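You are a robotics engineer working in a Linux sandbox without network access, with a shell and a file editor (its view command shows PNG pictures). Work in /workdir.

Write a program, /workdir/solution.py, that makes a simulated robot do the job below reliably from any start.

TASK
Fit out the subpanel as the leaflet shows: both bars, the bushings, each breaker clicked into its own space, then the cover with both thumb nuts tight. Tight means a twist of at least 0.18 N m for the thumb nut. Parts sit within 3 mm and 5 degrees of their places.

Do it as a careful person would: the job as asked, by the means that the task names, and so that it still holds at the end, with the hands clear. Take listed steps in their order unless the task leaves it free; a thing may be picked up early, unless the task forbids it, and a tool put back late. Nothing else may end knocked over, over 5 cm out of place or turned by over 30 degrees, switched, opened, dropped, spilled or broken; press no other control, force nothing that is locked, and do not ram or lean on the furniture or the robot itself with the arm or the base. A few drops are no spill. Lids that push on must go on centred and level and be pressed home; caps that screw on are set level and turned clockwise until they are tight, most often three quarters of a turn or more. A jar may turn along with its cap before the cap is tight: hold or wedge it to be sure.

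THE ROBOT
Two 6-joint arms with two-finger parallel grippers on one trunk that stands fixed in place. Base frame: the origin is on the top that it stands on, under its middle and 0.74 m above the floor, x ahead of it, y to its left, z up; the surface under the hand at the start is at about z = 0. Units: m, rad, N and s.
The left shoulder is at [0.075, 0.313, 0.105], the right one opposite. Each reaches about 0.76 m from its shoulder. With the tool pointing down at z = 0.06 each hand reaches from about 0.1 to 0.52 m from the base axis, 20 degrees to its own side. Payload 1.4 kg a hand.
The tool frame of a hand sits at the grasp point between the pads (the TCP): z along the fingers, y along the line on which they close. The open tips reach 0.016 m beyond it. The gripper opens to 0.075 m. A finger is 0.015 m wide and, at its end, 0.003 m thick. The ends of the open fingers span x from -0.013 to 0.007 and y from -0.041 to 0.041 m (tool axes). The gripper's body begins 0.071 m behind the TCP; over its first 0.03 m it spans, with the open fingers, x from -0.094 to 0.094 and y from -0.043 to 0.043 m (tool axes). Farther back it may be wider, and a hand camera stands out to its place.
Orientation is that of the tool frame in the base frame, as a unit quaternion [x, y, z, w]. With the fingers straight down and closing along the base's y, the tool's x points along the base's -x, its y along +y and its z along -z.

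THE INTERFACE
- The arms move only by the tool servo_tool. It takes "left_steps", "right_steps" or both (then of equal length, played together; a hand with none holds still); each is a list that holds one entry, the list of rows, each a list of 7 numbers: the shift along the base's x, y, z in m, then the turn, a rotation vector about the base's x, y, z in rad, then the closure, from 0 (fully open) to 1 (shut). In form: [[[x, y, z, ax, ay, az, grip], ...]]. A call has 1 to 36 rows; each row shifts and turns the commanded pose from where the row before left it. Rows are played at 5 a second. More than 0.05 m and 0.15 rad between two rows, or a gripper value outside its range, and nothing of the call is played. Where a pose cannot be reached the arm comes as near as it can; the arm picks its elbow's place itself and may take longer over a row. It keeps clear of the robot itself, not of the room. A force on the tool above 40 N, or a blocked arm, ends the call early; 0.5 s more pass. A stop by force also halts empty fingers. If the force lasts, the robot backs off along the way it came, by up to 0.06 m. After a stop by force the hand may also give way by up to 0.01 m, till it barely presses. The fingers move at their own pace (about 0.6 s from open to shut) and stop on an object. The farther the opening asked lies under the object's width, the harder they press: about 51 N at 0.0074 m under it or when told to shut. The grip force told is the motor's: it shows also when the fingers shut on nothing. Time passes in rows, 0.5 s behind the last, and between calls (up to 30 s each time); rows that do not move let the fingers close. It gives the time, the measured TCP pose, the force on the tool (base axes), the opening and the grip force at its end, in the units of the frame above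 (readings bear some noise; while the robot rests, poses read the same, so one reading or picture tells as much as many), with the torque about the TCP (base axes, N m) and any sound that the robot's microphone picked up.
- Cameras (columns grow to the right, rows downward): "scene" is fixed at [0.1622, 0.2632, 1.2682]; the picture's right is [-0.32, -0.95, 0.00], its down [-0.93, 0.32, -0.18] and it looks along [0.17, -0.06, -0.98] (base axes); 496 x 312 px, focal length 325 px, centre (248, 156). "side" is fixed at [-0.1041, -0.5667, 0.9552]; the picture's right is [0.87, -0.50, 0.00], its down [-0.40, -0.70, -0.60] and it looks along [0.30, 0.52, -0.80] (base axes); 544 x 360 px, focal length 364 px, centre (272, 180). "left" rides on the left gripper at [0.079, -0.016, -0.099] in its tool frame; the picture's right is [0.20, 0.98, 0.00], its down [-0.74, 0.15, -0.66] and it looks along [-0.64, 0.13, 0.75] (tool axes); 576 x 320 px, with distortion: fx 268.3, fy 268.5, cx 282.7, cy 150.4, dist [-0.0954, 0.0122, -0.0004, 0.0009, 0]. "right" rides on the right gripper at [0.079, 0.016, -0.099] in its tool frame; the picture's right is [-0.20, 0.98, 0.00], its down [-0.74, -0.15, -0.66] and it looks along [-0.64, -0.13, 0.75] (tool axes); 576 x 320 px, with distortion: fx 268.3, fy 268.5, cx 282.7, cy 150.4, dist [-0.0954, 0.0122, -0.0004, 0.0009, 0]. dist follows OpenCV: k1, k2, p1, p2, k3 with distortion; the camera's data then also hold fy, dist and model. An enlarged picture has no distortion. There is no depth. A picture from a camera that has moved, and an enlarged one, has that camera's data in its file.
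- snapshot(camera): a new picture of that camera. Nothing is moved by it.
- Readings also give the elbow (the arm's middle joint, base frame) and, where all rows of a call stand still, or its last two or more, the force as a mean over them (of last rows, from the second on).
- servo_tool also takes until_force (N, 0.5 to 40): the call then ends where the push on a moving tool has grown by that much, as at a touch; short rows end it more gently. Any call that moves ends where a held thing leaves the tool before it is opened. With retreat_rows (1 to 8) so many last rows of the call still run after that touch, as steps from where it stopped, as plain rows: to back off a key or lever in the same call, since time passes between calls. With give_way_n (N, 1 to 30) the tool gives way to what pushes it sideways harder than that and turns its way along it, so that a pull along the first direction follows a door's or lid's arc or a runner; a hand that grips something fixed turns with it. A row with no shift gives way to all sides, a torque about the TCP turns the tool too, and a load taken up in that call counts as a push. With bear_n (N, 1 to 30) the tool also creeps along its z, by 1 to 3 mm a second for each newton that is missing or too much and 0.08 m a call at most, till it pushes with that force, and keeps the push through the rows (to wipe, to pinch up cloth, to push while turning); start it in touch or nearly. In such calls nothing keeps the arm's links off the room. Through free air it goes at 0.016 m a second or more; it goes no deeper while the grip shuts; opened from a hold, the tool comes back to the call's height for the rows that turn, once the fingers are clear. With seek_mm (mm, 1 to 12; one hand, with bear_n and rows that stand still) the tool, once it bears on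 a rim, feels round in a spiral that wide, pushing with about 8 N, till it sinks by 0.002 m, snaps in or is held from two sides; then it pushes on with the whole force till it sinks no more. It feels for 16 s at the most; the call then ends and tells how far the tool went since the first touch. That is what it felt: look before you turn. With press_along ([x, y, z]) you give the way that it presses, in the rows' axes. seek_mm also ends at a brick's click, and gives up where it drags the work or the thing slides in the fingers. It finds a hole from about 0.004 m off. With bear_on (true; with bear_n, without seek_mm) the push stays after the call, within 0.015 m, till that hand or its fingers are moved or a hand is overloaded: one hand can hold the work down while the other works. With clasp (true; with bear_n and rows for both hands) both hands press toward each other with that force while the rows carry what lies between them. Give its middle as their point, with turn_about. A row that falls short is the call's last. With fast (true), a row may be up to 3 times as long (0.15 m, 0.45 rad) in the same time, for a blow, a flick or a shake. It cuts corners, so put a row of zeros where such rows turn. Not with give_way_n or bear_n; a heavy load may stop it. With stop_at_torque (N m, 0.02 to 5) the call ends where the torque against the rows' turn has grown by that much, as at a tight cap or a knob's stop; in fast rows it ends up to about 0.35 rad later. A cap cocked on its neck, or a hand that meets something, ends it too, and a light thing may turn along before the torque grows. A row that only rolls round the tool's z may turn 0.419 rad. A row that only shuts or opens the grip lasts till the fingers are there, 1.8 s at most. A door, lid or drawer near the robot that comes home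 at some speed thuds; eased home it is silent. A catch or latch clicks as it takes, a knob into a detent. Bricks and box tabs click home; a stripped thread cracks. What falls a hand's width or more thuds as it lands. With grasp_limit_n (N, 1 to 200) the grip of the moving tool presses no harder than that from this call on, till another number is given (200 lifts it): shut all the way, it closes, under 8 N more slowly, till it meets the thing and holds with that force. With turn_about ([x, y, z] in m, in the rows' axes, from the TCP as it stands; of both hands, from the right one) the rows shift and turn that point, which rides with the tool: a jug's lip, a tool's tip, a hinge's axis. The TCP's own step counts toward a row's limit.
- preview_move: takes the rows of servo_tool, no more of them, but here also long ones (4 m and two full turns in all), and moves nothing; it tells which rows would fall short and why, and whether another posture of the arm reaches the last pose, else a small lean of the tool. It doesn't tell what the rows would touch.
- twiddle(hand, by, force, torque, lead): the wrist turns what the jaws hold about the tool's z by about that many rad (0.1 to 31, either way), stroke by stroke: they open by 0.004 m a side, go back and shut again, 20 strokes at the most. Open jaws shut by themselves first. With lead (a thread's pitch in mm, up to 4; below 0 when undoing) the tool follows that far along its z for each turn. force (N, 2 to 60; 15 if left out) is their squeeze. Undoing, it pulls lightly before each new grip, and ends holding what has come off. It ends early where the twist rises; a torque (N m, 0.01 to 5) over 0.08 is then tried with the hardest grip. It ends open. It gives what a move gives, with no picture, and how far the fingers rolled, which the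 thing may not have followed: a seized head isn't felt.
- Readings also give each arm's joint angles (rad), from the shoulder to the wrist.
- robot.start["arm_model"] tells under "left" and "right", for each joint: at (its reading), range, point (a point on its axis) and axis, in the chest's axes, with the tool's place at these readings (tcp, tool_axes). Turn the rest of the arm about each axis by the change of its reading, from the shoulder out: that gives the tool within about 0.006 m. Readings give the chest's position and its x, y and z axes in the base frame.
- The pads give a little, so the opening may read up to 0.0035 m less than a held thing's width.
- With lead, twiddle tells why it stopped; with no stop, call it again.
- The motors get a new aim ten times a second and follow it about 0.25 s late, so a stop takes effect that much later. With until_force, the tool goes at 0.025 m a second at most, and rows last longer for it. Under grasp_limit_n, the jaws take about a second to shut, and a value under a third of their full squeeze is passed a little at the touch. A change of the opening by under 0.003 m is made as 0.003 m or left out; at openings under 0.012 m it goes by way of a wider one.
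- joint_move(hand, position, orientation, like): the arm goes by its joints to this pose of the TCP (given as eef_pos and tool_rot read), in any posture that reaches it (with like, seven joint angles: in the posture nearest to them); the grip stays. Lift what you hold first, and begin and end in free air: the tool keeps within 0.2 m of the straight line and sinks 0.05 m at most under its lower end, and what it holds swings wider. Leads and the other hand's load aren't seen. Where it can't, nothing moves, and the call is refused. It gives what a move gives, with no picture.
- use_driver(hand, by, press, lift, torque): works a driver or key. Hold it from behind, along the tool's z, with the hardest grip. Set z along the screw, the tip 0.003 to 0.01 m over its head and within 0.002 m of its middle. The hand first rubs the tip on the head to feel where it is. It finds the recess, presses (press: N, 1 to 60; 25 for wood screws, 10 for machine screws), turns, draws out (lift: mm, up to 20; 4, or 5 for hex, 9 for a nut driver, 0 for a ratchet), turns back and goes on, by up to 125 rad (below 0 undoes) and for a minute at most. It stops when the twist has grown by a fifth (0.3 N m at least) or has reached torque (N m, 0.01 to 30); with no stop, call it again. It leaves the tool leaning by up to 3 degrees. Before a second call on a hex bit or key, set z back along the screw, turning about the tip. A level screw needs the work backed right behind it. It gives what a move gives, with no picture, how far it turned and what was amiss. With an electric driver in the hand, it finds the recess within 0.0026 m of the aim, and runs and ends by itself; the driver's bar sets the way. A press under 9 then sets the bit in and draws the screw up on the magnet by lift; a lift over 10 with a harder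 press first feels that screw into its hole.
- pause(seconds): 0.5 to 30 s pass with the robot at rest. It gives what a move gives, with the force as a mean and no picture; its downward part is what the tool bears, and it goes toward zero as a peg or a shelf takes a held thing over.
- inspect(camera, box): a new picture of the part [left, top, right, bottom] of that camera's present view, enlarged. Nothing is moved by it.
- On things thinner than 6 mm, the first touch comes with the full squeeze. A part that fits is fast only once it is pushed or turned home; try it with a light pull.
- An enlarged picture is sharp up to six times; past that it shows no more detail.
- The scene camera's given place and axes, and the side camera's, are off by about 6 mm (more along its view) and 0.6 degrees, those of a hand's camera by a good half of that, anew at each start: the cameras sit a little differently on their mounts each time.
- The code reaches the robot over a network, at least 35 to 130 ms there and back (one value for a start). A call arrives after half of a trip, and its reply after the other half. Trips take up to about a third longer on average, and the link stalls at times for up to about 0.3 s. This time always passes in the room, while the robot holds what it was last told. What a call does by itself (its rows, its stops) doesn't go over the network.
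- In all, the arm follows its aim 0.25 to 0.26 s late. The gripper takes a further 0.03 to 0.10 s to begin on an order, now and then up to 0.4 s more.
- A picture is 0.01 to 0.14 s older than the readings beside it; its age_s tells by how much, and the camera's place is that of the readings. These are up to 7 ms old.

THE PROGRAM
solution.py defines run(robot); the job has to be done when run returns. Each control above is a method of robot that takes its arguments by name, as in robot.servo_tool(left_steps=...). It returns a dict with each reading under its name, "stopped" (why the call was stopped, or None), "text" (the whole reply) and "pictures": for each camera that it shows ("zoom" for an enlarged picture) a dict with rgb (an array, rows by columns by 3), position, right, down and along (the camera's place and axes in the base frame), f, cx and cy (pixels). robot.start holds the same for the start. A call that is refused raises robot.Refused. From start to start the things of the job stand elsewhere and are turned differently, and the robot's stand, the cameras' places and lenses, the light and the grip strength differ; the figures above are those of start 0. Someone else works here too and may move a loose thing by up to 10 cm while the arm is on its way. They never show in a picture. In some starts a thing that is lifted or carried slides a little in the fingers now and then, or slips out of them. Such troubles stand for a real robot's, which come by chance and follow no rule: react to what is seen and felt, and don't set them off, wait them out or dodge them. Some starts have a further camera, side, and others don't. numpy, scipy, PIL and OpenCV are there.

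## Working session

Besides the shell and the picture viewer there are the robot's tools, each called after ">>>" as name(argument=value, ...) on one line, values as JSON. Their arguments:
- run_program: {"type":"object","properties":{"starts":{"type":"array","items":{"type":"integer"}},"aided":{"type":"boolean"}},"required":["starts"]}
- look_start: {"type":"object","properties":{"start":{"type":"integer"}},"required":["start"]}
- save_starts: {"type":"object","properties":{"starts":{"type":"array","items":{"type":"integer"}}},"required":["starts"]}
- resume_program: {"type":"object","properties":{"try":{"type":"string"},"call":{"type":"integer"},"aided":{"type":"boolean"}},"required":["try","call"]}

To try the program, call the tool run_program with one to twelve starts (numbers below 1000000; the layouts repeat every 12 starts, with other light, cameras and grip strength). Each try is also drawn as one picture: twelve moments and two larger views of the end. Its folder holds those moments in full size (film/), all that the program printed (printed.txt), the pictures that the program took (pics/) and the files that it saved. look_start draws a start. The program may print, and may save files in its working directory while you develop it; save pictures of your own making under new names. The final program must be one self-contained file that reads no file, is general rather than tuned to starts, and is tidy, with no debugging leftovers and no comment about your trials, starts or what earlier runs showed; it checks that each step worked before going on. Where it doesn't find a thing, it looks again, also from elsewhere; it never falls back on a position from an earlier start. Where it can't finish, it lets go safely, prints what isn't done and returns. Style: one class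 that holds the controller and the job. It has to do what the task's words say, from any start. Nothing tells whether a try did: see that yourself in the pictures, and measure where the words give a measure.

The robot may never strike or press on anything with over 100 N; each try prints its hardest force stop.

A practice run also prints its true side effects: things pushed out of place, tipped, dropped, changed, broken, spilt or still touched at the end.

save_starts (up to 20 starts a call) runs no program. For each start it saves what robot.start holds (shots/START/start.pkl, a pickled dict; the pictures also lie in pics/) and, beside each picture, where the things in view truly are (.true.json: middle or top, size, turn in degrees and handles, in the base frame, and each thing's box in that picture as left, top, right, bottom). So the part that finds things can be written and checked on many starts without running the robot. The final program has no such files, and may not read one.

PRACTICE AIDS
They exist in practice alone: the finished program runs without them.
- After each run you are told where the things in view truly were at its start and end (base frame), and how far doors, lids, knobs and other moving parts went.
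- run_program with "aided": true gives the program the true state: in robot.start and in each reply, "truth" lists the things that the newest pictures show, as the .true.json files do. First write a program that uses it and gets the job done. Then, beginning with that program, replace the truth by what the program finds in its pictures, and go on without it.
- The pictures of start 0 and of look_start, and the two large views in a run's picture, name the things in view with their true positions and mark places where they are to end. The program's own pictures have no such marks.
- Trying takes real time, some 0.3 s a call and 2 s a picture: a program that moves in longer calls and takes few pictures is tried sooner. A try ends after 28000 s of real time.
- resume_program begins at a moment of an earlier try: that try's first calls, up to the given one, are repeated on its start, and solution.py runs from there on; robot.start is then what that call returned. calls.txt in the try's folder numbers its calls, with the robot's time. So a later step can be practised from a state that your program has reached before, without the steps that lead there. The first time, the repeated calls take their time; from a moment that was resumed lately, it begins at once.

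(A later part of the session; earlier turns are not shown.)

```bash
cd /workdir; cat src/h_job.py
```

```text
    # ------------------------------------------------------------ getting to know the room

    def look(self, source, first=()):
        v = self.picture(source)
        self.check(v, first)
        if source is self.scene or self.lacking(STOCK):
            self.search(v)
        return v

    def lacking(self, names):
        """Whether a thing was lost from its place, or one of these kinds is still to be found."""
        return any(t.lost for t in self.things) or any(self.missing(name) for name in names if name != "carton")

    def survey(self, names):
        """Look over the table from above, with the arms out of the way, until these kinds are found."""
        for swing in [None] * (not self.busy) + [1.9, 0.6, 2.45, -0.3]:
            for a in self.arms if swing is not None else ():
                if not a.held and np.abs(self.posture(a) - self.parking(a, swing)).max() > 0.05:
                    self.travel(a, self.parking(a, swing), alone=True)
            v = self.look(self.scene)
            if swing == 1.9 and not any(a.held for a in self.arms):
                if not self.lacking(names):
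                    self.note_backdrop(v)
                elif self.backdrop is not None:
                    self.trace(v, KINDS[names[0]])
            if not self.lacking(names) or swing == 1.9 and self.box is not None and not self.busy:
                break

    def trace(self, v, k):
        """Look for a thing that has fallen where a scene picture shows something new, from several sides."""
        novel, patches = self.novelties(v, k)
        for patch in patches[:3]:
            if self.missing(k.name):
                views = [v] + self.look_over(on_level(v, patch.mean(0), 0.03), 3)
                if self.missing(k.name) and len(views) > 1:
                    v.T, shapes = self.eye(self.scene), [(t.kind.shape, self.place_of(t)) for t in self.things if not t.lost]
                    for each in views:
                        weigh_pixels(each, shapes, novel if each is v else None)
                    found = locate(views, shapes, k, patch, self.rng)
                    if found.score > 0.8:
                        self.adopt(views[-1], found)

    def viewpoints(self, a, point):
        """Postures with plenty of room, from which a hand's camera sees a point well."""
        azimuth, rng = np.arctan2(*(point - a.base[:3, 3])[1::-1]), np.random.default_rng(1)
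        Q = rng.uniform([azimuth - 0.9, -0.5, 0.9, 0.2, -0.8, -1.9], [azimuth + 0.9, 0.9, 2.2, 1.36, 0.8, 1.9], (30000, 6))
        x, y, z = apply(inv(forward(a.base, Q) @ a.lens), point[None])[:, 0].T
        Q = Q[(z > 0.2) & (z < 0.38) & (np.abs(x / z) < 0.35) & (np.abs(y / z + 0.15) < 0.15)
              & (np.abs(Q[:, 0] - 0.45 * np.sign(a.plate[1, 3])) < 1.95)][:200]
        if not len(Q):
            return Q
        room, lowest = self.room(a, Q, OPEN, beside=self.parking(self.other(a)), most=0.05)
        return Q[(room > 0.04) & (lowest > 0.12)]

    def calibrate(self, a, count):
        """Look at the box from very different postures, to learn where the hand and its camera truly are."""
        Q, used = self.viewpoints(a, apply(self.box.T, self.box.kind.shape.centre)), []
        for n in range(count):
            far = np.min([norm((Q - q) * [1, 1.5, 1.5, 1.5, 1.5, 0.7], axis=1) for q in used], 0) if used else np.zeros(len(Q))
            used.append(Q[(far - 0.2 * np.abs(Q - self.posture(a)).max(1)).argmax()])
            self.travel(a, used[-1])
            self.look(a) if n > 1 else self.check(self.picture(a))

    def look_over(self, point, count=1):
        """Pictures of a point from above, and from some other sides, by the nearer free hand's camera."""
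        for a in sorted(self.arms, key=lambda a: abs(norm(point - a.base[:3, 3]) - 0.38) + 0.1 * (norm(a.q - self.parking(a)) < 0.3)):
            Q, views = self.viewpoints(a, point), []
            if len(Q) and not a.held:
                rays = (forward(a.base, Q) @ a.lens)[:, :3, 3] - point
                costs, rays = 2 * norm(rays, axis=1), rays / norm(rays, axis=1)[:, None]
                for _ in range(count):
                    i = (costs - 2 * rays[:, 2] + 0.15 * np.abs(Q - self.posture(a)).max(1)).argmin()
                    costs += 2 * np.maximum(0.6 - norm(rays - rays[i], axis=1), 0)
                    self.travel(a, Q[i])
                    views.append(self.look(a))
                return views
        return []

    def follow_hints(self, names):
        """Take a close look where things of these kinds may be, as long as they are missing."""
        for hint in sorted(self.hints, key=lambda h: -h.score)[:8]:
            if hint.kind.name in names and hint.kind.name not in BYSTANDERS and self.missing(hint.kind.name) and not hint.visited:
                hint.visited = True
                self.look_over(hint.T[:3, 3])

    def sweep(self, name):
        """Go over the table with the hands' cameras, from where a thing was last seen, until one of a kind is found."""
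        start = next((t.T[:3, 3] for t in self.things if t.lost and t.kind.name == name), self.box.T[:3, 3]) * [1, 1, 0]
        points = [p for p in grid(1600, 170) + start if -0.15 < p[0] < 0.72 and abs(p[1] - self.box.T[1, 3]) < 0.75]
        for point in sorted(points, key=lambda p: norm(p - start)):
            if not self.at_hand(name):
                self.look_over(point)
        hints = [hint for hint in self.hints if hint.kind.name == name and hint.close]
        if hints and not self.at_hand(name):
            self.hints.remove(hints[0])
            self.adopt(None, hints[0])

    def at_hand(self, name):
        """The things of a kind that are still to be fitted and whose places are known; those in the box go first."""
        things = [t for t in self.things if t.kind.name == name and not t.lost and t.parent is not self.box]
        return [t for t in things if t.parent is None and not t.flat] or things

    # ------------------------------------------------------------ taking and putting down

    def hover(self, a, T, opening=None):
        self.travel(a, self.over(a, T, HOVER, a.gap if opening is None else opening), opening, onward=[self.nearest(a, T)])

    def rise(self, a, height=HOVER):
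        T = self.tool(a)
        top = forward(a.base, self.over(a, T, height, a.gap))
        if norm(top[:3, 3] - T[:3, 3] - height * way_out(T)) > 5 * MM:
            self.settle(a, forward(a.base, self.nearest(a, shifted(T, 0.8 * LIFT * way_out(T)))), 5 * MM)
        self.settle(a, top, 5 * MM, speed=0.08)

    def corners_of(self, thing, grow=0.0):
        s = thing.kind.shape
        return apply(self.place_of(thing), s.corners + grow * np.sign(s.corners - s.centre))

    def as_planned(self, thing, planned):
        """Whether a thing lies about as a plan has it."""
        if thing.lost or thing not in self.things:
            raise RuntimeError(f"the {thing.kind.name} is not where it was")
        return max(np.divide(distance(thing.T, planned), (0.012, 10))) < 1

    def approach(self, a, thing, G, opening):
        """Hover over a tool pose on a thing and look. Tells whether it lies as was thought, with room for the hand.

        The pose counts as failed until the caller takes that back.
        """
        planned = thing.T
        self.banned.append((a, thing.T @ G))
        self.hover(a, thing.T @ G, opening)
        self.fade(thing.slot, 1, spread(1, 1, 0, 0, 0, 1.5))
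        self.look(a, [thing])
        if self.as_planned(thing, planned) and thing.kind.name != "cover":
            v = self.picture(a, self.corners_of(thing, 0.004))
            self.tell_from_twins(v, thing)
            self.observe(v, thing)
        if not self.as_planned(thing, planned):
            self.banned.pop()
            return False
        return (np.isfinite(self.strain(a, thing, [thing.T], [NS(G=G, opening=opening)], slack=1.0, tight=not thing.flat)).all()
                and not self.held_back(a, self.nearest(a, thing.T @ G)[None]))

    def drag(self, thing):
        """Draw a thing over the table with a fingertip on its top, to where it is easier to pick up.

        Tells whether there was a way to try it.
        """
        move = self.plan_drag(thing)
        if move is None:
            return False
        a = move.arm
        if self.approach(a, thing, move.touch.G, move.touch.opening):
            T = thing.T @ move.touch.G
            self.settle(a, shifted(T, LIFT * way_out(T)), 2.5 * MM, 2, until_force=22)
            self.settle(a, shifted(T, 0.004 * UP), 1.2 * MM, 3)
            self.glide(a, shifted(T, -0.004 * UP), 0.015, until_force=7)
            start, aim = self.tool(a), self.reading_at(a, shifted(self.tool(a), move.shift))
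            stopped = self.glide(a, shifted(start, move.shift), 0.03, bear_n=5, press_along=[0, 0, -1])
            moved = shifted(thing.T, (self.tool(a) - start)[:3, 3] * [1, 1, 0])
            self.hand_over(thing, None, moved, lying_spread(thing.kind, 6, 10))
            self.play(a, [a.read], None if stopped else aim)
            self.rise(a)
            self.look(a, [thing])
        return True

    def drag_out(self):
        """Drag out what lies where no hand can take it, while the empty box leaves the most room for that."""
        for thing in [t for t in self.loose() if t.kind.grasps and not t.lost]:
            for _ in range(12):
                if np.isfinite(self.first_grasps(thing, self.banned)[1].min()) or not self.drag(thing):
                    break

    def take(self, a, thing, g):
        """Pick a thing up by a grasp, unless a close look shows that it lies otherwise. Tells whether it is held as planned."""
        if not self.approach(a, thing, g.pick, g.opening):
            return False
        k, T = thing.kind, thing.T @ g.pick
        for opening in np.minimum(g.opening + np.array([16, 10, 5]) * MM, OPEN) if k.name != "cover" else ():
            if self.room(a, self.nearest(a, T)[None], opening, thing)[0][0] > 3 * MM:
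                a.opening = opening
                break
        self.settle(a, shifted(T, LIFT * way_out(T)), 2.5 * MM, 2, until_force=22)
        self.settle(a, shifted(T, 0.006 * way_out(T)), 1.5 * MM, 2, until_force=20)
        self.settle(a, T, 1.0 * MM, 2)
        self.set_fingers(a, 0.0)
        if not g.width - 0.005 < a.gap < g.opening - 0.004:
            if not thing.flat:
                self.lose(thing)
            self.let_go(a, g)
            raise RuntimeError(f"the fingers did not close on the {k.name}")
        self.hand_over(thing, a, self.tool(a) @ inv(g.G), spread(*[0.1] * 6))
        self.loosen(thing, spread(2.5, 0.3, 2.5, 1, 7, 1) if g.odd else spread(1.3, 0.2, 1.6, 0.5, 0.8, 0.5))
        thing.grasp = g
        self.banned.pop()
        self.rise(a, 0.03)
        self.look_at_load(a)
        return max(np.divide(distance(thing.T, inv(g.G)), (0.005, 4))) < 1

    def holds(self, a):
        """Whether the fingers still have their thing between them."""
        if a.held and a.gap < a.held.grasp.width - 0.005:
            self.lose(a.held)
        return a.held is not None

    def look_at_load(self, a, v=None):
        """See how the thing in a hand sits; it may have slid in the fingers, which only a close picture can settle."""
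        thing, close, before = a.held, v is None, a.held.T
        if not self.holds(a):
            raise RuntimeError(f"the {thing.kind.name} has left the fingers")
        v = self.picture(a, self.corners_of(thing, 0.008)) if close else v
        self.loosen(thing, spread(0.4, 0.05, 0.4, 0.1, 0.5, 0.1))
        if close and self.tell_from_twins(v, thing):
            thing.grasp = NS(**{**vars(thing.grasp), "fitting": np.inf})
        H, place, s = self.sensitivity(v, thing), self.place_of(thing), thing.kind.shape
        L = np.kron(np.eye(2), self.tool(a)[:3, :3]) @ lever(apply(thing.T, s.centre) - [0, 0, 0.01])
        still, slid = (track(v, thing.kind, place, H @ self.P @ H.T + spread(*[0.2] * 6) + L @ doubt @ L.T)
                       for doubt in (0 * SLIDE, SLIDE))
        if slid.match > still.match + 0.1 and slid.count > 0.5 * still.count:
            if not close:
                return self.look_at_load(a)
            self.hand_over(thing, a, slid.T, spread(*[0.2] * 6))
            self.loosen(thing, spread(1.5, 0.2, 1.5, 0.5, 3, 0.5))
        self.observe(v, thing)
        if distance(thing.T, before)[1] > 25:
            raise RuntimeError(f"the {thing.kind.name} sits otherwise in the fingers")

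    def let_go(self, a, grasp):
        self.set_fingers(a, grasp.opening)
        self.rise(a)

    def releases(self, a, places, slack, banned):
        """The tool poses that set the thing in a hand down at places most easily, and their costs."""
        grasps, thing = self.tipped([self.present_grasp(a.held)], TIPS + (36, -36)), a.held
        costs = self.strain(a, thing, places, grasps, slack=slack, banned=banned) + [g.cost for g in grasps]
        if not np.isfinite(costs.min()):
            raise RuntimeError(f"there is no room to put the {thing.kind.name} down")
        tools = places @ np.array([g.G for g in grasps])[costs.argmin(1)]
        return shifted(tools, -apply(tools @ thing.T, thing.kind.shape.corners)[..., 2].min(1)[:, None] * UP), costs.min(1)

    def put_down(self, a, place):
        """Set the thing in a hand down on the table."""
        thing, T = a.held, self.releases(a, place[None], 1.0, self.banned)[0][0]
        self.banned.append((a, T))
        self.hover(a, T)
        self.look(a)
        self.look_at_load(a)
        T, stand = self.releases(a, place[None], 2.0, self.banned[:-1])[0][0], STAND * (thing.kind.name == "cover")
        if self.room_round(thing, [place])[0] < 3 * MM:
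            raise RuntimeError(f"something lies where the {thing.kind.name} was to go")
        self.settle(a, shifted(T, (stand + 0.010) * UP), 2.0 * MM, 2)
        self.settle(a, shifted(T, (stand + 0.003) * UP), 1.2 * MM, 2)
        self.glide(a, shifted(T, -1.0 * MM * UP), 0.02, until_force=10)
        self.banned.pop()
        doubt = 1.5 + distance(self.place_of(thing), place)[1] / 8
        self.hand_over(thing, None, settled(thing.kind, self.place_of(thing)), lying_spread(thing.kind, doubt, 1.3 * doubt))
        self.let_go(a, thing.grasp)

    def set_aside(self, a):
        """Put the thing in a hand down wherever it goes most easily."""
        spots, costs = self.free_spots(a.held)
        near = np.argsort(costs + np.abs(norm(spots - a.plate[:3, 3], axis=1) - 0.3))[:12]
        places = np.array([shifted(rz(yaw) @ rest, spots[i]) for i in near for rest in a.held.kind.rests for yaw in range(0, 360, 30)])
        height = apply(places, a.held.kind.shape.corners)[..., 2].max(1)
        blocked = 100 * (self.room_round(a.held, places) < 0.01)
        self.put_down(a, places[(self.releases(a, places, 0.0, self.banned)[1] + 20 * height + blocked).argmin()])

    def fetch(self, name, seats):
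        """Get a thing of a kind into a hand, held so that it can go into one of its seats (box frame)."""
        for _ in range(14):
            goals, held = [self.box.T @ seat for seat in seats], [a.held for a in self.arms if a.held]
            plans = [self.plan(t, goals, self.banned) for t in held or self.at_hand(name)]
            carry = min(filter(None, plans), key=lambda c: c.cost, default=None)
            if carry is None and held:
                self.set_aside(held[0].parent)
            elif carry is None:
                if not any(self.drag(t) for t in self.at_hand(name)):
                    self.banned.clear()
                    raise RuntimeError(f"no way was found to fetch a {name}")
            elif held or self.take(carry.arm, carry.thing, carry.grasp):
                if carry.final:
                    return carry.arm, inv(self.box.T) @ carry.place
                self.put_down(carry.arm, carry.place)
        raise RuntimeError(f"the {name} did not get into a fitting grasp")

    # ------------------------------------------------------------ fitting things into the box

    def held_at(self, a, seat, height, aside=(0, 0)):
        """The tool pose that holds a thing some height over its seat, and aside from it (mm)."""
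        return self.box.T @ mm(*aside, height) @ seat @ inv(a.held.T)

    def fitted(self, name, seat):
        """The thing that was let go in a seat, if any."""
        return next((t for t in self.things if t.kind.name == name and t.parent is self.box and distance(t.seat, seat)[0] < 0.01), None)

    def misfit(self, thing, seat):
        """How far a thing is from a seat: shift (mm, box axes) and turn (degrees)."""
        T = inv(self.box.T) @ self.place_of(thing)
        return (T[:3, 3] - seat[:3, 3]) / MM, np.degrees(rotvec(T @ inv(seat)))

    def sight(self, a):
        """See the box and the thing in the hand in one picture."""
        v = self.picture(a)
        self.observe(v, self.box)
        self.look_at_load(a, v)

    def line_up(self, a, seat, entry):
        """Bring the thing in a hand to just over where it starts to enter its seat, clear of a neighbour."""
        aside = np.array([0, -5 if a.held.kind.cap else 0])
        lowest = self.held_at(a, seat, self.held_short(a.held.kind, a.held.grasp) / MM)
        self.banned.append((a, lowest))
        self.travel(a, self.over(a, self.held_at(a, seat, entry, aside), 0.025, a.gap), onward=[self.nearest(a, lowest)])
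        self.banned.pop()
        self.sight(a)
        self.settle(a, self.held_at(a, seat, entry + 7, aside / 2), 2 * MM, 2, until_force=20)
        self.settle(a, self.held_at(a, seat, entry + 3.5), 1.2 * MM, 2)

    def feel_height(self, a, error):
        """Learn from a touch that the thing in a hand is so much (mm) higher than was thought."""
        H = np.zeros((1, len(self.x)))
        H[0, a.held.slot][:3] = self.tool(a)[2, :3]
        self.loosen(a.held, spread(1, 0, 1, 0, 0, 0))
        self.sight(a)
        self.learn(H, np.array([error * MM]), H @ self.P @ H.T + (0.7 * MM) ** 2)

    def enter(self, a, seat, entry, height):
        """Lower the thing in a hand to a height (mm) over its seat; where it catches at the entry, try a little aside."""
        for aside in NUDGES:
            self.sight(a)
            self.settle(a, self.held_at(a, seat, entry + 2.7, aside), 0.6 * MM, 4)
            for force in (8, 10):
                self.glide(a, self.held_at(a, seat, height - 1, aside), 0.015, until_force=force)
                reached = self.misfit(a.held, seat)[0][2]
                if reached < height + 2:
                    return
            if reached < entry - 6:
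                return
            if a.held.kind.family in ("bar", "nut") and aside is NUDGES[0]:
                self.feel_height(a, entry - reached)
            self.settle(a, self.held_at(a, seat, entry + 3), 1.5 * MM, 3)
        raise RuntimeError(f"the {a.held.kind.name} does not go in")

    def press(self, a, force):
        """Press straight down up to a force or a snap, and ease off again. Tells whether it snapped."""
        for _ in range(12):
            stopped = self.play(a, [shifted(a.read, -2.5 * MM * UP)])
            if stopped or self.snapped or a.force[2] > force:
                break
        for _ in range(3):
            if a.force[2] > 5:
                self.play(a, [shifted(a.read, a.force[2] / 3.2 * MM * UP)])
        return self.snapped

    def sits(self, a, thing):
        """See whether a thing that was let go sits in its seat."""
        v = self.picture(a)
        self.observe(v, self.box)
        seen = self.observe(v, thing).seen
        shift, angles = self.misfit(thing, thing.seat)
        return bool(seen) and norm(shift) < 2.2 and norm(angles[:2 if thing.kind.name == "nut" else 3]) < 3.5

    def push_home(self, thing):
        """Press a thing down into its seat with fingertips. Tells by which arm."""
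        options = [(touch.cost + strain, a, touch) for a in self.arms
                   for touch, strain in self.best_ways(a, thing, self.box.T @ mm(z=2) @ thing.seat, touches)]
        if not options:
            raise RuntimeError(f"there is no room to press the {thing.kind.name} home")
        _, a, touch = min(options, key=lambda option: option[0])

        def tips(height):
            return self.box.T @ mm(z=height) @ thing.seat @ touch.G

        self.banned.append((a, tips(2)))
        self.hover(a, tips(2), touch.opening)
        self.sits(a, thing)
        self.settle(a, tips(self.misfit(thing, thing.seat)[0][2] + 6), 1.5 * MM, 3, until_force=20)
        self.glide(a, tips(-1), 0.015, until_force=15)
        self.press(a, 15)
        self.hand_over(thing, self.box, self.box.T @ thing.seat, spread(0.7, 0.7, 4, 3, 3, 1))
        self.rise(a)
        return a

    def install(self, a, seat):
        """Fit the thing in a hand into its seat and let go of it."""
        thing, k = a.held, a.held.kind
        entry, short = ENTRY[k.family], self.held_short(k, thing.grasp) / MM
        self.line_up(a, seat, entry)
        self.snapped = False
        self.enter(a, seat, entry, short + (k.name == "nut"))
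        if not short and k.name != "nut" and not self.press(a, 33 if k.cap else 15) and k.cap:
            self.rise(a, 0.02)
            raise RuntimeError(f"the {k.name} did not click in")
        thing.seat, thing.arm = seat, a
        self.hand_over(thing, self.box, self.box.T @ mm(z=short / 2) @ seat, spread(0.7, 0.7, 1.5 + short / 2, 1.5, 1.5, 1))
        self.let_go(a, thing.grasp)

    def make_sure(self, thing):
        """Check a thing that was just fitted, also from another side. What sits wrongly counts as loose again."""
        k, done = thing.kind, self.sits(thing.arm, thing)
        for _ in range(2):
            if not done and k.name == "bushing" and norm(self.misfit(thing, thing.seat)[0][:2]) < 3:
                done = self.sits(self.push_home(thing), thing)
        if not done and not k.cap:
            self.fade(thing.slot, 1, spread(1.5, 1.5, 1.5, 2, 2, 2))
            views = self.look_over(self.place_of(thing)[:3, 3])
            seen = views and self.observe(self.picture(views[0].source, self.corners_of(thing, 0.02)), thing).seen
            if not (seen and self.sits(views[0].source, thing)):
                self.hand_over(thing, None, self.place_of(thing), spread(*[2] * 6))
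                if not seen:
                    self.lose(thing)
                raise RuntimeError(f"the {k.name} does not sit right")

    # ------------------------------------------------------------ screwing

    def stroke(self, nut, seat, grasp):
        """The arm that can turn a nut farthest at a time, the nut's pose in mid-stroke and half the stroke (degrees)."""
        places = seat @ rz(np.arange(0, 540, 6))
        costs = np.array([self.strain(a, nut, self.box.T @ places, [grasp])[:, 0] for a in self.arms])
        for half in range(13, 2, -1):
            sums = np.lib.stride_tricks.sliding_window_view(costs, 2 * half + 1, axis=1).sum(2)
            if np.isfinite(sums.min()):
                n, i = np.unravel_index(sums.argmin(), sums.shape)
                return self.arms[n], places[i + half], 6 * half
        raise RuntimeError("there is no room to turn the nut")

    def roll(self, a, centre, grasp, to, step, **options):
        """Turn a grasp about a nut's axis to some angle, in steps (degrees). Tells why it was stopped, if it was."""
        now = np.degrees(rotvec(inv(self.box.T @ centre) @ self.tool(a) @ inv(grasp.G))[2])
        tools = self.box.T @ centre @ rz(np.linspace(now, to, int(abs(to - now) / step) + 2)) @ grasp.G
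        origin, *poses = [self.reading_at(a, T) for T in tools]
        return self.play(a, poses, origin, **options)

    def screw(self, seat):
        """Run the nut on a post down with a light grip, and tighten it with the hardest one."""
        nut = self.fitted("nut", seat)
        grasp = min(nut.kind.grasps, key=lambda g: g.fitting)
        a, centre, half = self.stroke(nut, seat, grasp)
        self.hover(a, self.box.T @ centre @ rz(half) @ grasp.G, grasp.opening)
        self.observe(self.picture(a), self.box)
        T = self.box.T @ centre @ rz(half) @ grasp.G
        self.settle(a, shifted(T, 0.022 * UP), 1.5 * MM, 3)
        self.settle(a, shifted(T, 0.003 * UP), 1.5 * MM, 2, until_force=15)
        turned, firm, hard = 0, 0, False
        while firm < 2 and turned < 10 * 360:
            self.settle(a, T, 1.5 * MM, 2)
            self.set_fingers(a, 0.0 if hard else grasp.width - 0.004)
            if hard:
                stopped = self.roll(a, centre, grasp, max(half - 64, -half), 2, stop_at_torque=0.32 if turned < 8 * 360 else 0.24)
            else:
                stopped = self.roll(a, centre, grasp, -half, 13, stop_at_torque=0.12, fast=True)
            firm = firm + 1 if hard and stopped and "torque" in stopped else 0
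            turned += 60 if hard or stopped else 2 * half
            hard = bool(stopped) or turned > 6 * 360 and not hard
            self.set_fingers(a, grasp.opening)
            self.roll(a, centre, grasp, half, 13, fast=True)
        nut.seat = seat
        self.hand_over(nut, self.box, self.box.T @ mm(z=1) @ seat, spread(0.5, 0.5, 3, 1, 1, 1))
        self.rise(a)
        if firm < 2 or not self.sits(a, nut):
            raise RuntimeError("the nut is not tight")

    # ------------------------------------------------------------ the job

    def recover(self):
        """Get the hands up and clear after a step has gone wrong."""
        for a in self.arms:
            if a.astray:
                self.aim_anew(a)
            if not self.holds(a) and a.gap > a.opening + 1.5 * MM:
                self.set_fingers(a, min(a.gap + 0.012, OPEN))
            room, lowest = self.room(a, self.posture(a)[None], a.gap)
            if room[0] < 0.005 or lowest[0] < 0.07:
                self.glide(a, forward(a.base, self.nearest(a, shifted(self.tool(a), 0.03 * UP))))

    def persist(self, what, work, *arguments):
        """Try a piece of work until it is done. Tells whether it was."""
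        self.banned = []
        for attempt in range(20):
            try:
                if attempt:
                    self.recover()
                work(*arguments)
                return True
            except (RuntimeError, np.linalg.LinAlgError, self.robot.Refused) as trouble:
                print(f"{what}: {str(trouble)[:110]}")
        return False

    def prepare(self):
        self.survey(STOCK)
        if self.box is None:
            raise RuntimeError("the box was not found")
        near = min(self.arms, key=lambda a: abs(a.base[1, 3] - self.box.T[1, 3]))
        self.calibrate(self.other(near), 6)
        self.calibrate(near, 8)
        self.busy = True
        if self.lacking(STOCK):
            self.survey(STOCK)
            self.follow_hints(STOCK)
        self.persist("getting at the things", self.drag_out)

    def fit_out(self, name, seats):
        thing = self.fitted(name, seats[0])
        if thing is None:
            self.survey([name])
            self.follow_hints([name])
            if not self.at_hand(name):
                self.sweep(name)
            self.things = [t for t in self.things if not t.lost]
            self.install(*self.fetch(name, seats))
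        else:
            self.hover(thing.arm, self.box.T @ thing.seat @ thing.grasp.G, thing.grasp.opening)
        self.make_sure(self.fitted(name, seats[0]))

    def withdraw(self):
        """Put down what the hands still hold, and swing the arms clear."""
        for a in self.arms:
            if a.held:
                self.set_aside(a)
        for a in self.arms:
            self.travel(a, self.parking(a), alone=True)

    def work(self):
        tasks = [("finding the things", self.prepare)]
        for name, seats in steps():
            tasks.append((f"fitting the {name}", self.fit_out, name, seats))
            if name == "nut":
                tasks.append(("tightening the nut", self.screw, mm(z=-THREAD) @ seats[0]))
        while tasks and self.persist(*tasks[0]):
            tasks.pop(0)
        self.persist("withdrawing", self.withdraw)
        print("Not done: " + ", ".join(task[0] for task in tasks) if tasks else "The subpanel is fitted out.")


ENTRY = {"bar": 10, "bushing": RIM - NOTCH_SEAT, "breaker": 11, "cover": POST_TOP - RIM, "nut": POST_TOP - RIM - 2 - THREAD}
NUDGES = [[0, 0], [0, 0], [1.2, 0], [-1.2, 0], [0, -1.2], [0, 1.2], [1.7, 1.7], [-1.7, -1.7], [1.7, -1.7], [-1.7, 1.7]]
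SLIDE = spread(3, 0.1, 3, 0.3, 7, 0.3)


def steps():
    """The leaflet's steps: the kind of thing and the poses (box frame) in any of which it sits right."""
    def either_way(T):
        return [T @ rz(90), T @ rz(-90)]
    found = [("neutral bar", either_way(mm(BAR_X, BAR_Y, BAR_SEAT))), ("ground bar", either_way(mm(BAR_X, -BAR_Y, BAR_SEAT)))]
    found += [("bushing", either_way(mm(WALL_X, y, NOTCH_SEAT))) for y in NOTCHES]
    left = 4 * PITCH
    for colour in BREAKERS:
        width = PITCH * (2 if colour == "orange" else 1)
        found.append((colour + " breaker", [mm(RAIL_X, left - width / 2, RAIL_TOP)]))
        left -= width
    return found + [("cover", [mm(z=RIM)])] + [("nut", [mm(POST_X, y, RIM + 2 + THREAD) @ rz(yaw) for yaw in range(0, 360, 45)])
                                                for y in (POST_Y, -POST_Y)]


def run(robot):
    Fitter(robot).work()
```

```bash
cd /workdir; cat src/g_move.py
```

```text
    # ------------------------------------------------------------ room to move

    def other(self, a):
        return self.arms[a is self.arms[0]]

    def obstacles(self, skip=None):
        return ([(t.kind.shape, self.place_of(t), BYSTANDERS.get(t.kind.name, 0)) for t in self.things
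                 if t is not skip and (t.parent is None or t.parent is self.box)]
                + [(FOOT, a.plate, 0) for a in self.arms])

    def over_slats(self, points):
        i, j = np.moveaxis(np.rint((points[..., :2] - TABLE_CORNER) / CELL).astype(int).clip(0, np.array(TABLE_CELLS) - 1), -1, 0)
        return np.hypot(self.to_slats[i, j], np.maximum(points[..., 2] - 0.012, 0))

    def leeway(self, a, postures, gap, beside=None):
        """For postures of an arm, how far it stays from where the robot's guard against itself would hold it back."""
        b = self.other(a)
        read = [[arm.plate] + links(arm.plate, q - bend(arm.plate, q, self.x[arm.slot]))
                for arm, q in ((a, postures), (b, self.posture(b) if beside is None else beside))]
        return from_guard(a.name, gap, *read)

    def room(self, a, postures, gap, skip=None, beside=None, most=0.025, tight=False):
        """For postures of an arm, the least room that is left round it, and the height of its lowest point.

        The thing named by skip is left out, whether it lies or is held; beside is the other arm's posture.
        """
        frames, b, leeway = self.skeleton(a, postures), self.other(a), self.leeway(a, postures, gap, beside)
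        local, needs = hand_points(a.name, gap, tight)
        points, bodies, own = apply(frames[6], local), capsules(frames), as_room(leeway)
        if a.held and a.held is not skip:
            skin = apply(a.held.T, a.held.kind.skin)
            own = np.minimum(own, (from_capsules(apply(frames[6], skin), bodies[:3] + POLE) - 0.02 * norm(skin, axis=1)).min(1))
            points, needs = np.concatenate([points, apply(frames[6], skin)], 1), np.r_[needs, 0.02 * norm(skin, axis=1)]
        lowest = (points[..., 2] - needs).min(1)
        balls = [(p + t * (q - p), radius + 0.008) for p, q, radius in bodies[3:] for t in (0.33, 0.67, 1)]
        points = np.concatenate([points, np.stack([p for p, _ in balls], 1)], 1)
        needs = np.r_[needs, [radius for _, radius in balls]]
        theirs = self.skeleton(b, self.posture(b) if beside is None else beside)
        theirs = capsules(theirs)[2:] + [(theirs[5][:3, 3], theirs[6][:3, 3], 0.11)]
        around = np.minimum(from_capsules(points, theirs) - 0.005 - needs, 3 * (points[..., 2] - needs))
        if skip is None or skip.kind.name != "cover":
            around = np.minimum(around, self.over_slats(points) - needs)
        return np.min([own, around.min(1), clearance(self.obstacles(skip), points, needs, most)], 0), lowest

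    def nearest(self, a, T):
        """The posture that brings the tool to a place, leaning from the pose as far as the joints need it."""
        offsets, q = self.x[a.slot][OFFSETS], inverse(a.base, T)[0]
        low, high = JOINT_LOW + offsets + [0.05, 0.05, 0.45, 0.05, 0.05, 0.05], upper_limits(q[2]) + offsets - 0.05
        if (q > low).all() and (q < high).all():
            return q
        return least_squares(lambda q: untwist(inv(T) @ forward(a.base, q)) * np.repeat([60, 1], 3),
                             q.clip(low + 0.01, high - 0.01), bounds=(low, high), max_nfev=30).x

    def over(self, a, T, height, gap):
        """A posture some height over a tool pose, and farther from the arm's base if there is more room there."""
        out = (T[:3, 3] - a.plate[:3, 3]) * [1, 1, 0]
        Q = np.array([self.nearest(a, shifted(T, height * way_out(T) + step * MM * out / norm(out))) for step in (0, 10, 20, 35)])
        return Q[self.room(a, Q, gap, beside=self.parking(self.other(a)), most=3 * MM)[0].round(5).argmax()]

    def clear_way(self, a, corners, gap):
        """Postures along straight lines between some, if they keep clear of everything and, far from the ends, high."""
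        way = np.vstack([corners[0]] + [np.linspace(p, q, int(np.abs(q - p).max() / 0.025) + 2)[1:] for p, q in zip(corners, corners[1:])])
        T = forward(a.base, way)
        gone = np.r_[0, np.cumsum(norm(np.diff(T[:, :3, 3], axis=0), axis=1) + 0.05 * norm(np.diff(way, axis=0), axis=1))]
        i = np.unique(np.r_[np.searchsorted(gone, np.arange(0, gone[-1], 0.012)), len(way) - 1])
        room, lowest = self.room(a, way[i], gap)
        from_ends = np.array([gone[i], gone[-1] - gone[i]])
        need_room = np.minimum(room[[0, -1], None] - 0.002 - 0.3 * np.maximum(room[[0, -1], None], 0) + 0.12 * from_ends, 0.015).min(0)
        need_height = np.minimum(lowest[[0, -1], None] - 0.012 + 0.45 * from_ends, 0.078).min(0)
        return way if (room >= need_room).all() and (lowest >= need_height).all() else None

    def held_back(self, a, postures):
        """How many of some postures in a row are still ahead where the robot would hold the arm back, if it would.

        The last one may be missed by a little, and by more from afar, where the preview is less exact.
        """
        if self.leeway(a, postures, a.gap).min() < 0.02:
            text = self.robot.preview_move(**self.rows(a, [a.read] + [self.reading_for(a, q) for q in postures]))["text"]
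            short = re.search(r"row (\d+): the arm would meet[^;]*; short by ([\d.]+) m", text)
            allowed = 0.003 + 0.02 * distance(self.tool(a), forward(a.base, postures[-1]))[0]
            if short and (int(short[1]) < len(postures) or float(short[2]) > allowed):
                return len(postures) + 1 - int(short[1])

    def route(self, a, goal, gap, onward=()):
        """A clear way to a posture, from which the arm can go onward: straight, lifted at the ends, or higher up."""
        ends, rng = (self.posture(a), goal), self.rng
        if self.room(a, goal[None], gap)[0][0] < -2 * MM:
            raise RuntimeError(f"the {a.name} arm has no room where it is to go")
        first, last = ([q] + [self.nearest(a, shifted(forward(a.base, q), dz * UP)) for dz in (0.025, 0.05, 0.08)] for q in ends)
        trials = [first[:i] + last[:j][::-1] for i, j in ((1, 1), (2, 2), (3, 3), (4, 4), (1, 3), (3, 1), (2, 4), (4, 2))]
        for share, i, j in [(share, i, j) for share in (0.4, 1) for i, j in ((3, 3), (1, 1), (4, 4), (1, 4), (4, 1))]:
            raised = [q + share * (np.r_[q[0], RAISED, 0, q[5]] - q) for q in (first[i - 1], last[j - 1])]
            trials.append(first[:i] + raised + last[:j][::-1])
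        for _ in range(60):
            i, j = rng.integers(1, 5, 2)
            middle = (ends[0] + ends[1]) / 2
            raised = [np.r_[q[0], RAISED, 0, q[5]] + rng.normal(size=6) * [0.3, 0.3, 0.3, 0.3, 0.3, 0.5]
                      for q in (ends if rng.random() < 0.6 else [middle])]
            trials.append(first[:i] + [q.clip(JOINT_LOW + 0.17, JOINT_HIGH - 0.17) for q in raised] + last[:j][::-1])
        for corners in trials:
            way = self.clear_way(a, corners, gap)
            if way is not None:
                held_back = self.held_back(a, np.vstack([way[::1 + len(way) // 28], goal, *onward]))
                if held_back is None:
                    return way
                if held_back <= len(onward) + 1:
                    break
        raise RuntimeError(f"the {a.name} arm finds no clear way")

    # ------------------------------------------------------------ moving

    @staticmethod
    def rows(a, poses):
        grip = float(np.clip(1 - a.opening / OPEN, 0, 1))
        return {a.name + "_steps": [[[*map(float, B[:3, 3] - A[:3, 3]), *map(float, rotvec(B @ inv(A))), grip]
                                     for A, B in zip(poses, poses[1:])]]}

    def play(self, a, poses, origin=None, **options):
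        """Lead the tool through poses, as its readings go. Tells why it was stopped, if it was.

        The rows start from the last reading, which makes up for how far the tool had trailed, or from an origin.
        """
        poses = [a.read if origin is None else origin, *poses]
        for first in range(0, len(poses) - 1, 36):
            self.read(self.robot.servo_tool(**self.rows(a, poses[first:first + 37]), **options))
            if self.reply["stopped"]:
                break
        return self.reply["stopped"]

    def reading_for(self, a, q):
        """What the tool's pose reads when the joints truly stand at q."""
        learnt = self.x[a.slot]
        return forward(a.plate, q - bend(a.plate, q - bend(a.plate, q, learnt), learnt))

    def travel(self, a, goal, opening=None, alone=False, onward=()):
        """Go to a posture by a clear way, after the other arm has made room."""
        b = self.other(a)
        if not alone and np.abs(self.posture(b) - self.parking(b)).max() > 0.15:
            self.travel(b, self.parking(b), alone=True)
        if opening is not None and opening < a.opening - 0.003:
            if self.room(a, np.tile(self.posture(a), (16, 1)), np.linspace(opening, a.gap, 16))[0].min() < 2 * MM:
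                self.travel(a, self.parking(a))
            self.set_fingers(a, opening)
        way = self.route(a, goal, a.gap if opening is None else opening, onward)
        a.opening = a.opening if opening is None or a.gap < opening else opening
        T = forward(a.base, way)
        effort = np.r_[0, np.cumsum(np.max([norm(np.diff(T[:, :3, 3], axis=0), axis=1) / 0.042, norm(rotvec(T[1:] @ inv(T[:-1])), axis=1) / 0.13,
                                            np.abs(np.diff(way, axis=0)).max(1) / 0.16], 0) + 1e-9)]
        rows = int(effort[-1]) + 5
        pace = np.minimum(np.minimum(np.arange(rows), np.arange(rows)[::-1]) * 0.3 + 0.2, 1)
        at = np.cumsum(pace) / pace.sum() * effort[-1]
        poses = [self.reading_for(a, q) for q in np.array([np.interp(at, effort, column) for column in way.T]).T]
        stopped = self.play(a, poses)
        if stopped or distance(a.read, poses[-1])[0] > 0.025:
            a.astray = not stopped
            raise RuntimeError(f"the {a.name} arm was held up on its way: {stopped}")
        if opening is not None and opening != a.opening:
            self.set_fingers(a, opening)

    @staticmethod
    def parking(a, swing=1.9):
        return np.r_[np.sign(a.plate[1, 3]) * swing, RAISED, 0, 0]

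    def reading_at(self, a, T):
        return self.reading_for(a, inverse(a.base, T @ inv(twist(self.x[a.slot][LOCAL])))[0])

    def glide(self, a, T, speed=0.06, **options):
        """Move the tool straight to a true pose nearby. Tells why it was stopped, if it was."""
        goal = self.reading_at(a, T)
        shift, angle = distance(a.read, goal)
        rows = int(max(shift / (0.2 * speed), angle / (60 * speed))) + 1
        return self.play(a, [between(a.read, goal, (i + 1) / rows) for i in range(rows)], **options)

    def settle(self, a, T, within=0.6 * MM, tries=4, speed=0.06, **options):
        """Bring the tool to a true pose nearby, through free air, and make up for the joints' friction."""
        for left in range(tries, 0, -1):
            shift, angle = distance(self.tool(a), T)
            if shift < within and angle < 0.3 + 0.5 * within / MM:
                break
            stopped = self.glide(a, T, speed, **options)
            miss = max(np.divide(distance(self.tool(a), T), (0.009, 3)))
            if stopped or miss > (2.4 if left == tries else 1):
                a.astray = not stopped
                raise RuntimeError(f"the {a.name} hand was held up: {stopped}")

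    def aim_anew(self, a):
        """Bring an arm's command, which has run away from the arm, back to close by where it is."""
        shifts = np.array([(0, 0, 0.02), (0, 0, 0), *(grid(20, 20) + 0.015 * UP)])
        Q = np.array([self.nearest(a, shifted(self.tool(a), shift)) for shift in shifts])
        for q in Q[np.argsort(-self.room(a, Q, a.gap, most=0.01)[0], kind="stable")]:
            T = self.reading_for(a, q)
            with suppress(self.robot.Refused):
                self.read(self.robot.joint_move(hand=a.name, position=T[:3, 3].tolist(), like=list(self.reply[a.name + "_joint angles"]),
                                                orientation=Rotation.from_matrix(T[:3, :3]).as_quat().tolist()))
                a.astray = False
                return
        raise RuntimeError(f"the {a.name} arm is stuck")

    def set_fingers(self, a, opening, **options):
        a.opening = opening
        self.play(a, [a.read], **options)

    # ------------------------------------------------------------ planning how a thing gets to its place

    def strain(self, a, thing, places, grasps, exact=True, slack=0.0, banned=(), lift=LIFT, tight=False):
        """The cost of holding a thing at places by grasps; only the exact one heeds what is in the way.

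        Banned are pairs of an arm and a tool pose that have failed.
        """
        tools = np.array(places)[:, None] @ np.array([g.G for g in grasps]).reshape(-1, 4, 4)
        q, lifted, margin = self.reach(a, tools, lift)
        cost = np.where(margin > -0.02 * slack, 0.35 * np.exp(-np.maximum(margin, 0) / 0.15), np.inf)
        for T in [T for b, T in banned if b is a]:
            cost[(norm(tools[..., :3, 3] - T[:3, 3], axis=-1) < 0.012) & (norm(tools[..., :3, :3] - T[:3, :3], axis=(2, 3)) < 0.22)] = np.inf
        which, parked = np.isfinite(cost), self.parking(self.other(a))
        if exact and which.any():
            openings = np.broadcast_to([g.opening for g in grasps], cost.shape)[which]
            q, lifted = q[which], lifted[which]
            room = np.concatenate([np.minimum(self.room(a, q[i], openings[i], thing, parked, 0.012, tight)[0],
                                              as_room(self.leeway(a, lifted[i], openings[i], parked)))
                                   for i in np.array_split(np.arange(len(q)), 1 + len(q) // 500)])
            cost[which] += np.where(room > -MM * slack, (1.5 + 1.5 * tight) * np.exp(-np.maximum(room, -0.01) / 0.003), np.inf)
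        return cost

    def reach(self, a, tools, lift=LIFT):
        """Postures for tool poses and for a little higher up, and what the joints have to spare (rad)."""
        offsets = self.x[a.slot][OFFSETS]
        (q, margin), (lifted, above) = (inverse(a.base, T, offsets) for T in (tools, shifted(tools, lift * way_out(tools))))
        return q, lifted, np.minimum(margin - 0.055, above - 0.015)

    @staticmethod
    def tipped(grasps, tips):
        """Grasps turned by some angles about the pads, so that a thing that is let go drops onto a face."""
        return [NS(G=g.G @ mm(z=10) @ ry(tip) @ mm(z=-10), opening=g.opening, cost=(tip / 17) ** 2) for tip in tips for g in grasps]

    @staticmethod
    def present_grasp(thing):
        return NS(**{**vars(thing.grasp), "G": inv(thing.T), "odd": True, "cost": 0})

    def first_grasps(self, thing, banned):
        """The grasps to plan with, and what it costs each arm to begin with each."""
        grasps, here = thing.kind.grasps, self.place_of(thing)
        if thing.parent is not None and thing.parent is not self.box:
            return grasps + [self.present_grasp(thing)], np.array([[np.inf] * len(grasps) + [0 if a is thing.parent else np.inf]
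                                                                   for a in self.arms])

        begin = np.array([self.strain(a, thing, [here], grasps, banned=banned, tight=not thing.flat)[0] for a in self.arms])
        for a in self.arms if (begin + [g.cost for g in grasps]).min() > 1.5 else ():
            for g, strain in self.best_ways(a, thing, here, odd_grasps)[::5]:
                grasps, begin = grasps + [g], np.c_[begin, [strain if b is a else np.inf for b in self.arms]]
        return grasps, begin

    def free_spots(self, thing):
        """Spots on the table where a thing could be put down, with the cost of each. The cover may go on its stand."""
        cover, spots = thing.kind.name == "cover", grid(600, 20) + [0, self.box.T[1, 3], 0.01]
        radius = 0.09 if cover else norm((thing.kind.shape.corners - thing.kind.shape.centre)[:, :2], axis=1).max()
        spots = spots[(spots[:, 0] > 0.05) & (spots[:, 0] < 0.53)]
        obstacles = self.obstacles(thing) + [(SLAB, self.place_of(t) * [[1], [1], [0], [1]] + np.diag([0, 0, 1, 0]), 0)
                                             for t in self.loose() if t is not thing and t.kind.name == "cover"]
        room = np.min([clearance(obstacles, spots[:, None], np.zeros(1), radius + 0.07), self.over_slats(spots) + cover,
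                       from_capsules(spots, POLE), *[norm(spots - a.plate[:3, 3], axis=1) - 0.09 for a in self.arms]], 0) - radius
        picked = []
        for i in np.argsort(norm(spots - self.box.T[:3, 3], axis=1) / 10 - room):
            if room[i] > 0.015 and all(norm(spots[i] - spots[j]) > 0.045 for j in picked):
                picked.append(i)
        return spots[picked] * [1, 1, 0], 0.8 * np.exp(-room[picked] / 0.02)

    def room_round(self, thing, places):
        """How far, up to some millimetres, a thing would stay from all else at each of some places."""
        s, skin = thing.kind.shape, apply(np.array(places), thing.kind.skin)
        others = np.vstack([apply(self.place_of(t), t.kind.skin) for t in self.things if t is not thing and not t.lost])
        return np.min([clearance(self.obstacles(thing), skin, np.zeros(skin.shape[1]), 0.015), from_capsules(skin, POLE).min(1),
                       clearance([(s, np.eye(4), 0)], apply(inv(np.array(places)), others), np.zeros(len(others)), 0.015)], 0)

    def stopovers(self, thing, ways, every_rest):
        """Poses on the table where a thing could change hands, their costs, and the rough strain of each arm and grasp."""
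        k, here = thing.kind, self.place_of(thing)
        spots, costs = self.free_spots(thing)
        costs += 0.6 * (norm(spots - here[:3, 3], axis=1) + norm(spots - self.box.T[:3, 3], axis=1))
        handy = np.min([np.abs(norm(spots - a.plate[:3, 3], axis=1) - 0.36) for a in self.arms], 0)
        near = np.argsort(costs + 3 * handy)[:25 if every_rest else None]
        lying = max(k.rests, key=lambda rest: rest[2, :3] @ here[2, :3])
        rests = [rest for rest in k.rests if rest is k.rests[0] or rest is lying or every_rest]
        places = np.array([shifted(rz(yaw) @ rest, spots[i]) for rest in rests for i in near for yaw in range(0, 360, 15)])
        strains = np.full((len(rests), 24 * len(near), 2, len(ways)), np.inf)
        for rest, some, table in zip(rests, np.split(places, len(rests)), strains) if len(near) else ():
            above = [i for i, g in enumerate(ways) if self.above_table(rest @ g.G, g.opening)]
            for n, a in enumerate(self.arms):
                table[:, n, above] = self.strain(a, thing, some, [ways[i] for i in above], False) + 0.1
        blocked = np.where(self.room_round(thing, places) < 0.012, np.inf, 0) if len(near) and k.name == "cover" else 0
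        return places, np.tile(np.repeat(costs[near], 24), len(rests)) + blocked, strains.reshape(-1, 2, len(ways))

    def plan(self, thing, goals, banned=()):
        """The next carry on the cheapest way to one of the goals: arm, grasp, where to, and whether that is the goal.

        Arms and grasps change on the table. Only if need be, the thing is also turned onto other faces there.
        """
        grasps, begin = self.first_grasps(thing, banned)
        at_goals = np.array([[self.fitting_strain(a, thing, goal, grasps, banned) for a in self.arms] for goal in goals])
        if not np.isfinite(begin.min() + at_goals.min()):
            return None
        return (self.cheapest(thing, goals, grasps, begin, at_goals, banned, False)
                or self.cheapest(thing, goals, grasps, begin, at_goals, banned, True))

    def cheapest(self, thing, goals, grasps, begin, at_goals, banned, every_rest):
        """The first carry of the best chain of carries. What is in the way is only worked out for the stopovers on it."""
        own = np.array([g.cost for g in grasps]) + 1
        ways = self.tipped(grasps, TIPS if every_rest else (0,))
        places, stay, strains = [], np.zeros(0), np.zeros((0, 2, len(ways)))
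        if (begin + own + at_goals.min(0)).min() > 2.4:
            places, stay, strains = self.stopovers(thing, ways, every_rest)
        exact, regular = np.zeros(len(places), bool), np.where([g.odd for g in grasps], np.inf, own)

        def putting(table):
            return (table + [g.cost for g in ways]).reshape(*table.shape[:-1], len(ways) // len(grasps), len(grasps)).min(-2)

        take, put = strains[..., :len(grasps)] + regular, putting(strains)
        while exact.sum() < 200:
            onward, from_place = at_goals.min(0), np.full(len(places), np.inf)
            for _ in range(3 if len(places) else 0):
                from_place = stay + 0.025 * exact.sum() * ~exact + (take + onward).min((1, 2))
                onward = np.minimum(onward, (put + from_place[:, None, None]).min(0))
            total, carries = begin + own + onward, []
            cost = total.min()
            if not np.isfinite(cost):
                break
            while len(carries) < 5 and (not carries or carries[-1][2] is not None):
                n, i = np.unravel_index(total.argmin(), total.shape)
                p = None if at_goals[:, n, i].min() <= onward[n, i] else (put[:, n, i] + from_place).argmin()
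                carries.append((n, i, p))
                total = total if p is None else take[p] + onward
            unsure = [p for _, _, p in carries if p is not None and not exact[p]]
            if not unsure:
                n, i, p = carries[0]
                return NS(thing=thing, arm=self.arms[n], grasp=grasps[i], final=p is None, cost=cost,
                          place=goals[at_goals[:, n, i].argmin()] if p is None else places[p])
            for p in unsure:
                for n, a in enumerate(self.arms):
                    chosen = np.flatnonzero(np.isfinite(strains[p, n]))
                    strains[p, n, chosen] = self.strain(a, thing, [places[p]], [ways[i] for i in chosen], banned=banned)[0]
                exact[p], take[p], put[p] = True, strains[p, :, :len(grasps)] + regular, putting(strains[p])

    def best_ways(self, a, thing, place, ways):
        """The easiest touches or odd grasps of a thing and their strains, by a random search that narrows down."""
        draws = self.rng.uniform(-1, 1, (6000, 8))
        for slack in (8, 4, 2, 1, 0):
            every = ways(thing.kind, place, draws)
            picks = [NS(G=g.pick, opening=g.opening) for g in every]
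            strains = self.strain(a, thing, [place], picks, slack=slack, banned=self.banned, tight=not (thing.flat or slack > 3))[0]
            best = np.argsort(strains + [g.cost for g in every])[:min(60, np.isfinite(strains).sum())]
            if not len(best):
                break
            draws = np.repeat([every[i].draw for i in best], 25, 0)
            draws = (draws + self.rng.normal(size=draws.shape) * [3, 3, 1, 1, 0.7, 0, 1, 4] * (0.04 + 0.01 * slack)).clip(-1, 1)
        return [(every[i], strains[i]) for i in best[::2]]

    def plan_drag(self, thing):
        """The cheapest way to drag a thing to where it is easier to pick up: arm, touch and shift."""
        k, options = thing.kind, []
        shifts = np.array([length * rz(angle)[:3, 0] for length in (0.03, 0.06, 0.1) for angle in range(0, 360, 15)])
        ways = np.array([[shifted(thing.T, share * shift) for share in np.linspace(0, 1, 7)] for shift in shifts])
        room = np.minimum(self.room_round(thing, ways.reshape(-1, 4, 4)), 4 * MM).reshape(len(shifts), -1)
        ways = ways[(room > room[:, :1] - 1.5 * MM).all(1)]
        if not len(ways):
            return None
        picks = np.min([(self.strain(a, thing, ways[:, -1], k.grasps) + [g.cost for g in k.grasps]).min(1) for a in self.arms], 0)
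        awkward = np.min([np.abs(norm(ways[:, -1, :3, 3] - a.plate[:3, 3], axis=1) - 0.32) for a in self.arms], 0)
        ends = np.minimum(picks, 4) + 10 * awkward + 3 * norm(ways[:, -1, :3, 3] - thing.T[:3, 3], axis=1)
        ways, ends = ways[np.argsort(ends)[:12]], np.sort(ends)[:12]
        for a in self.arms:
            for touch, strain in self.best_ways(a, thing, thing.T, touches):
                along = self.strain(a, thing, ways[:, 2::2].reshape(-1, 4, 4), [touch]).reshape(len(ways), -1).max(1) + ends
                options.append(NS(arm=a, touch=touch, cost=touch.cost + strain + along.min(), shift=(ways[along.argmin(), -1] - thing.T)[:3, 3]))
        return min((option for option in options if np.isfinite(option.cost)), key=lambda option: option.cost, default=None)

    @staticmethod
    def above_table(T, opening):
        points, needs = hand_points("left", opening)
        return (points @ T[2, :3] + T[2, 3] > needs).all()

    def fitting_strain(self, a, thing, goal, grasps, banned):
        """The cost of holding a thing in its place, or as near to it as the fingers can go."""
        cost = np.array([g.fitting for g in grasps])
        which = np.flatnonzero(np.isfinite(cost))
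        short = np.array([self.held_short(thing.kind, grasps[i]) for i in which])
        raised = [NS(G=shifted(grasps[i].G, height * UP), opening=grasps[i].opening) for i, height in zip(which, short)]
        cost[which] += 40 * short + self.strain(a, thing, [goal], raised, slack=1.5 if thing is a.held else 0.5, banned=banned,
                                                lift=(ENTRY[thing.kind.family] + 3) * MM - short[:, None])[0]
        return cost

    @staticmethod
    def held_short(k, grasp):
        """How far above its seat a thing has to be let go, so that the fingers stay off the box's rim."""
        if k.name != "bushing" or grasp.axis != 0:
            return 0.0
        tips = apply(grasp.G, finger_points(0.032, 2 * MM))
        return (RIM + 3 - NOTCH_SEAT) * MM - tips[np.abs(tips[:, 1]) < 0.008, 2].min()
```

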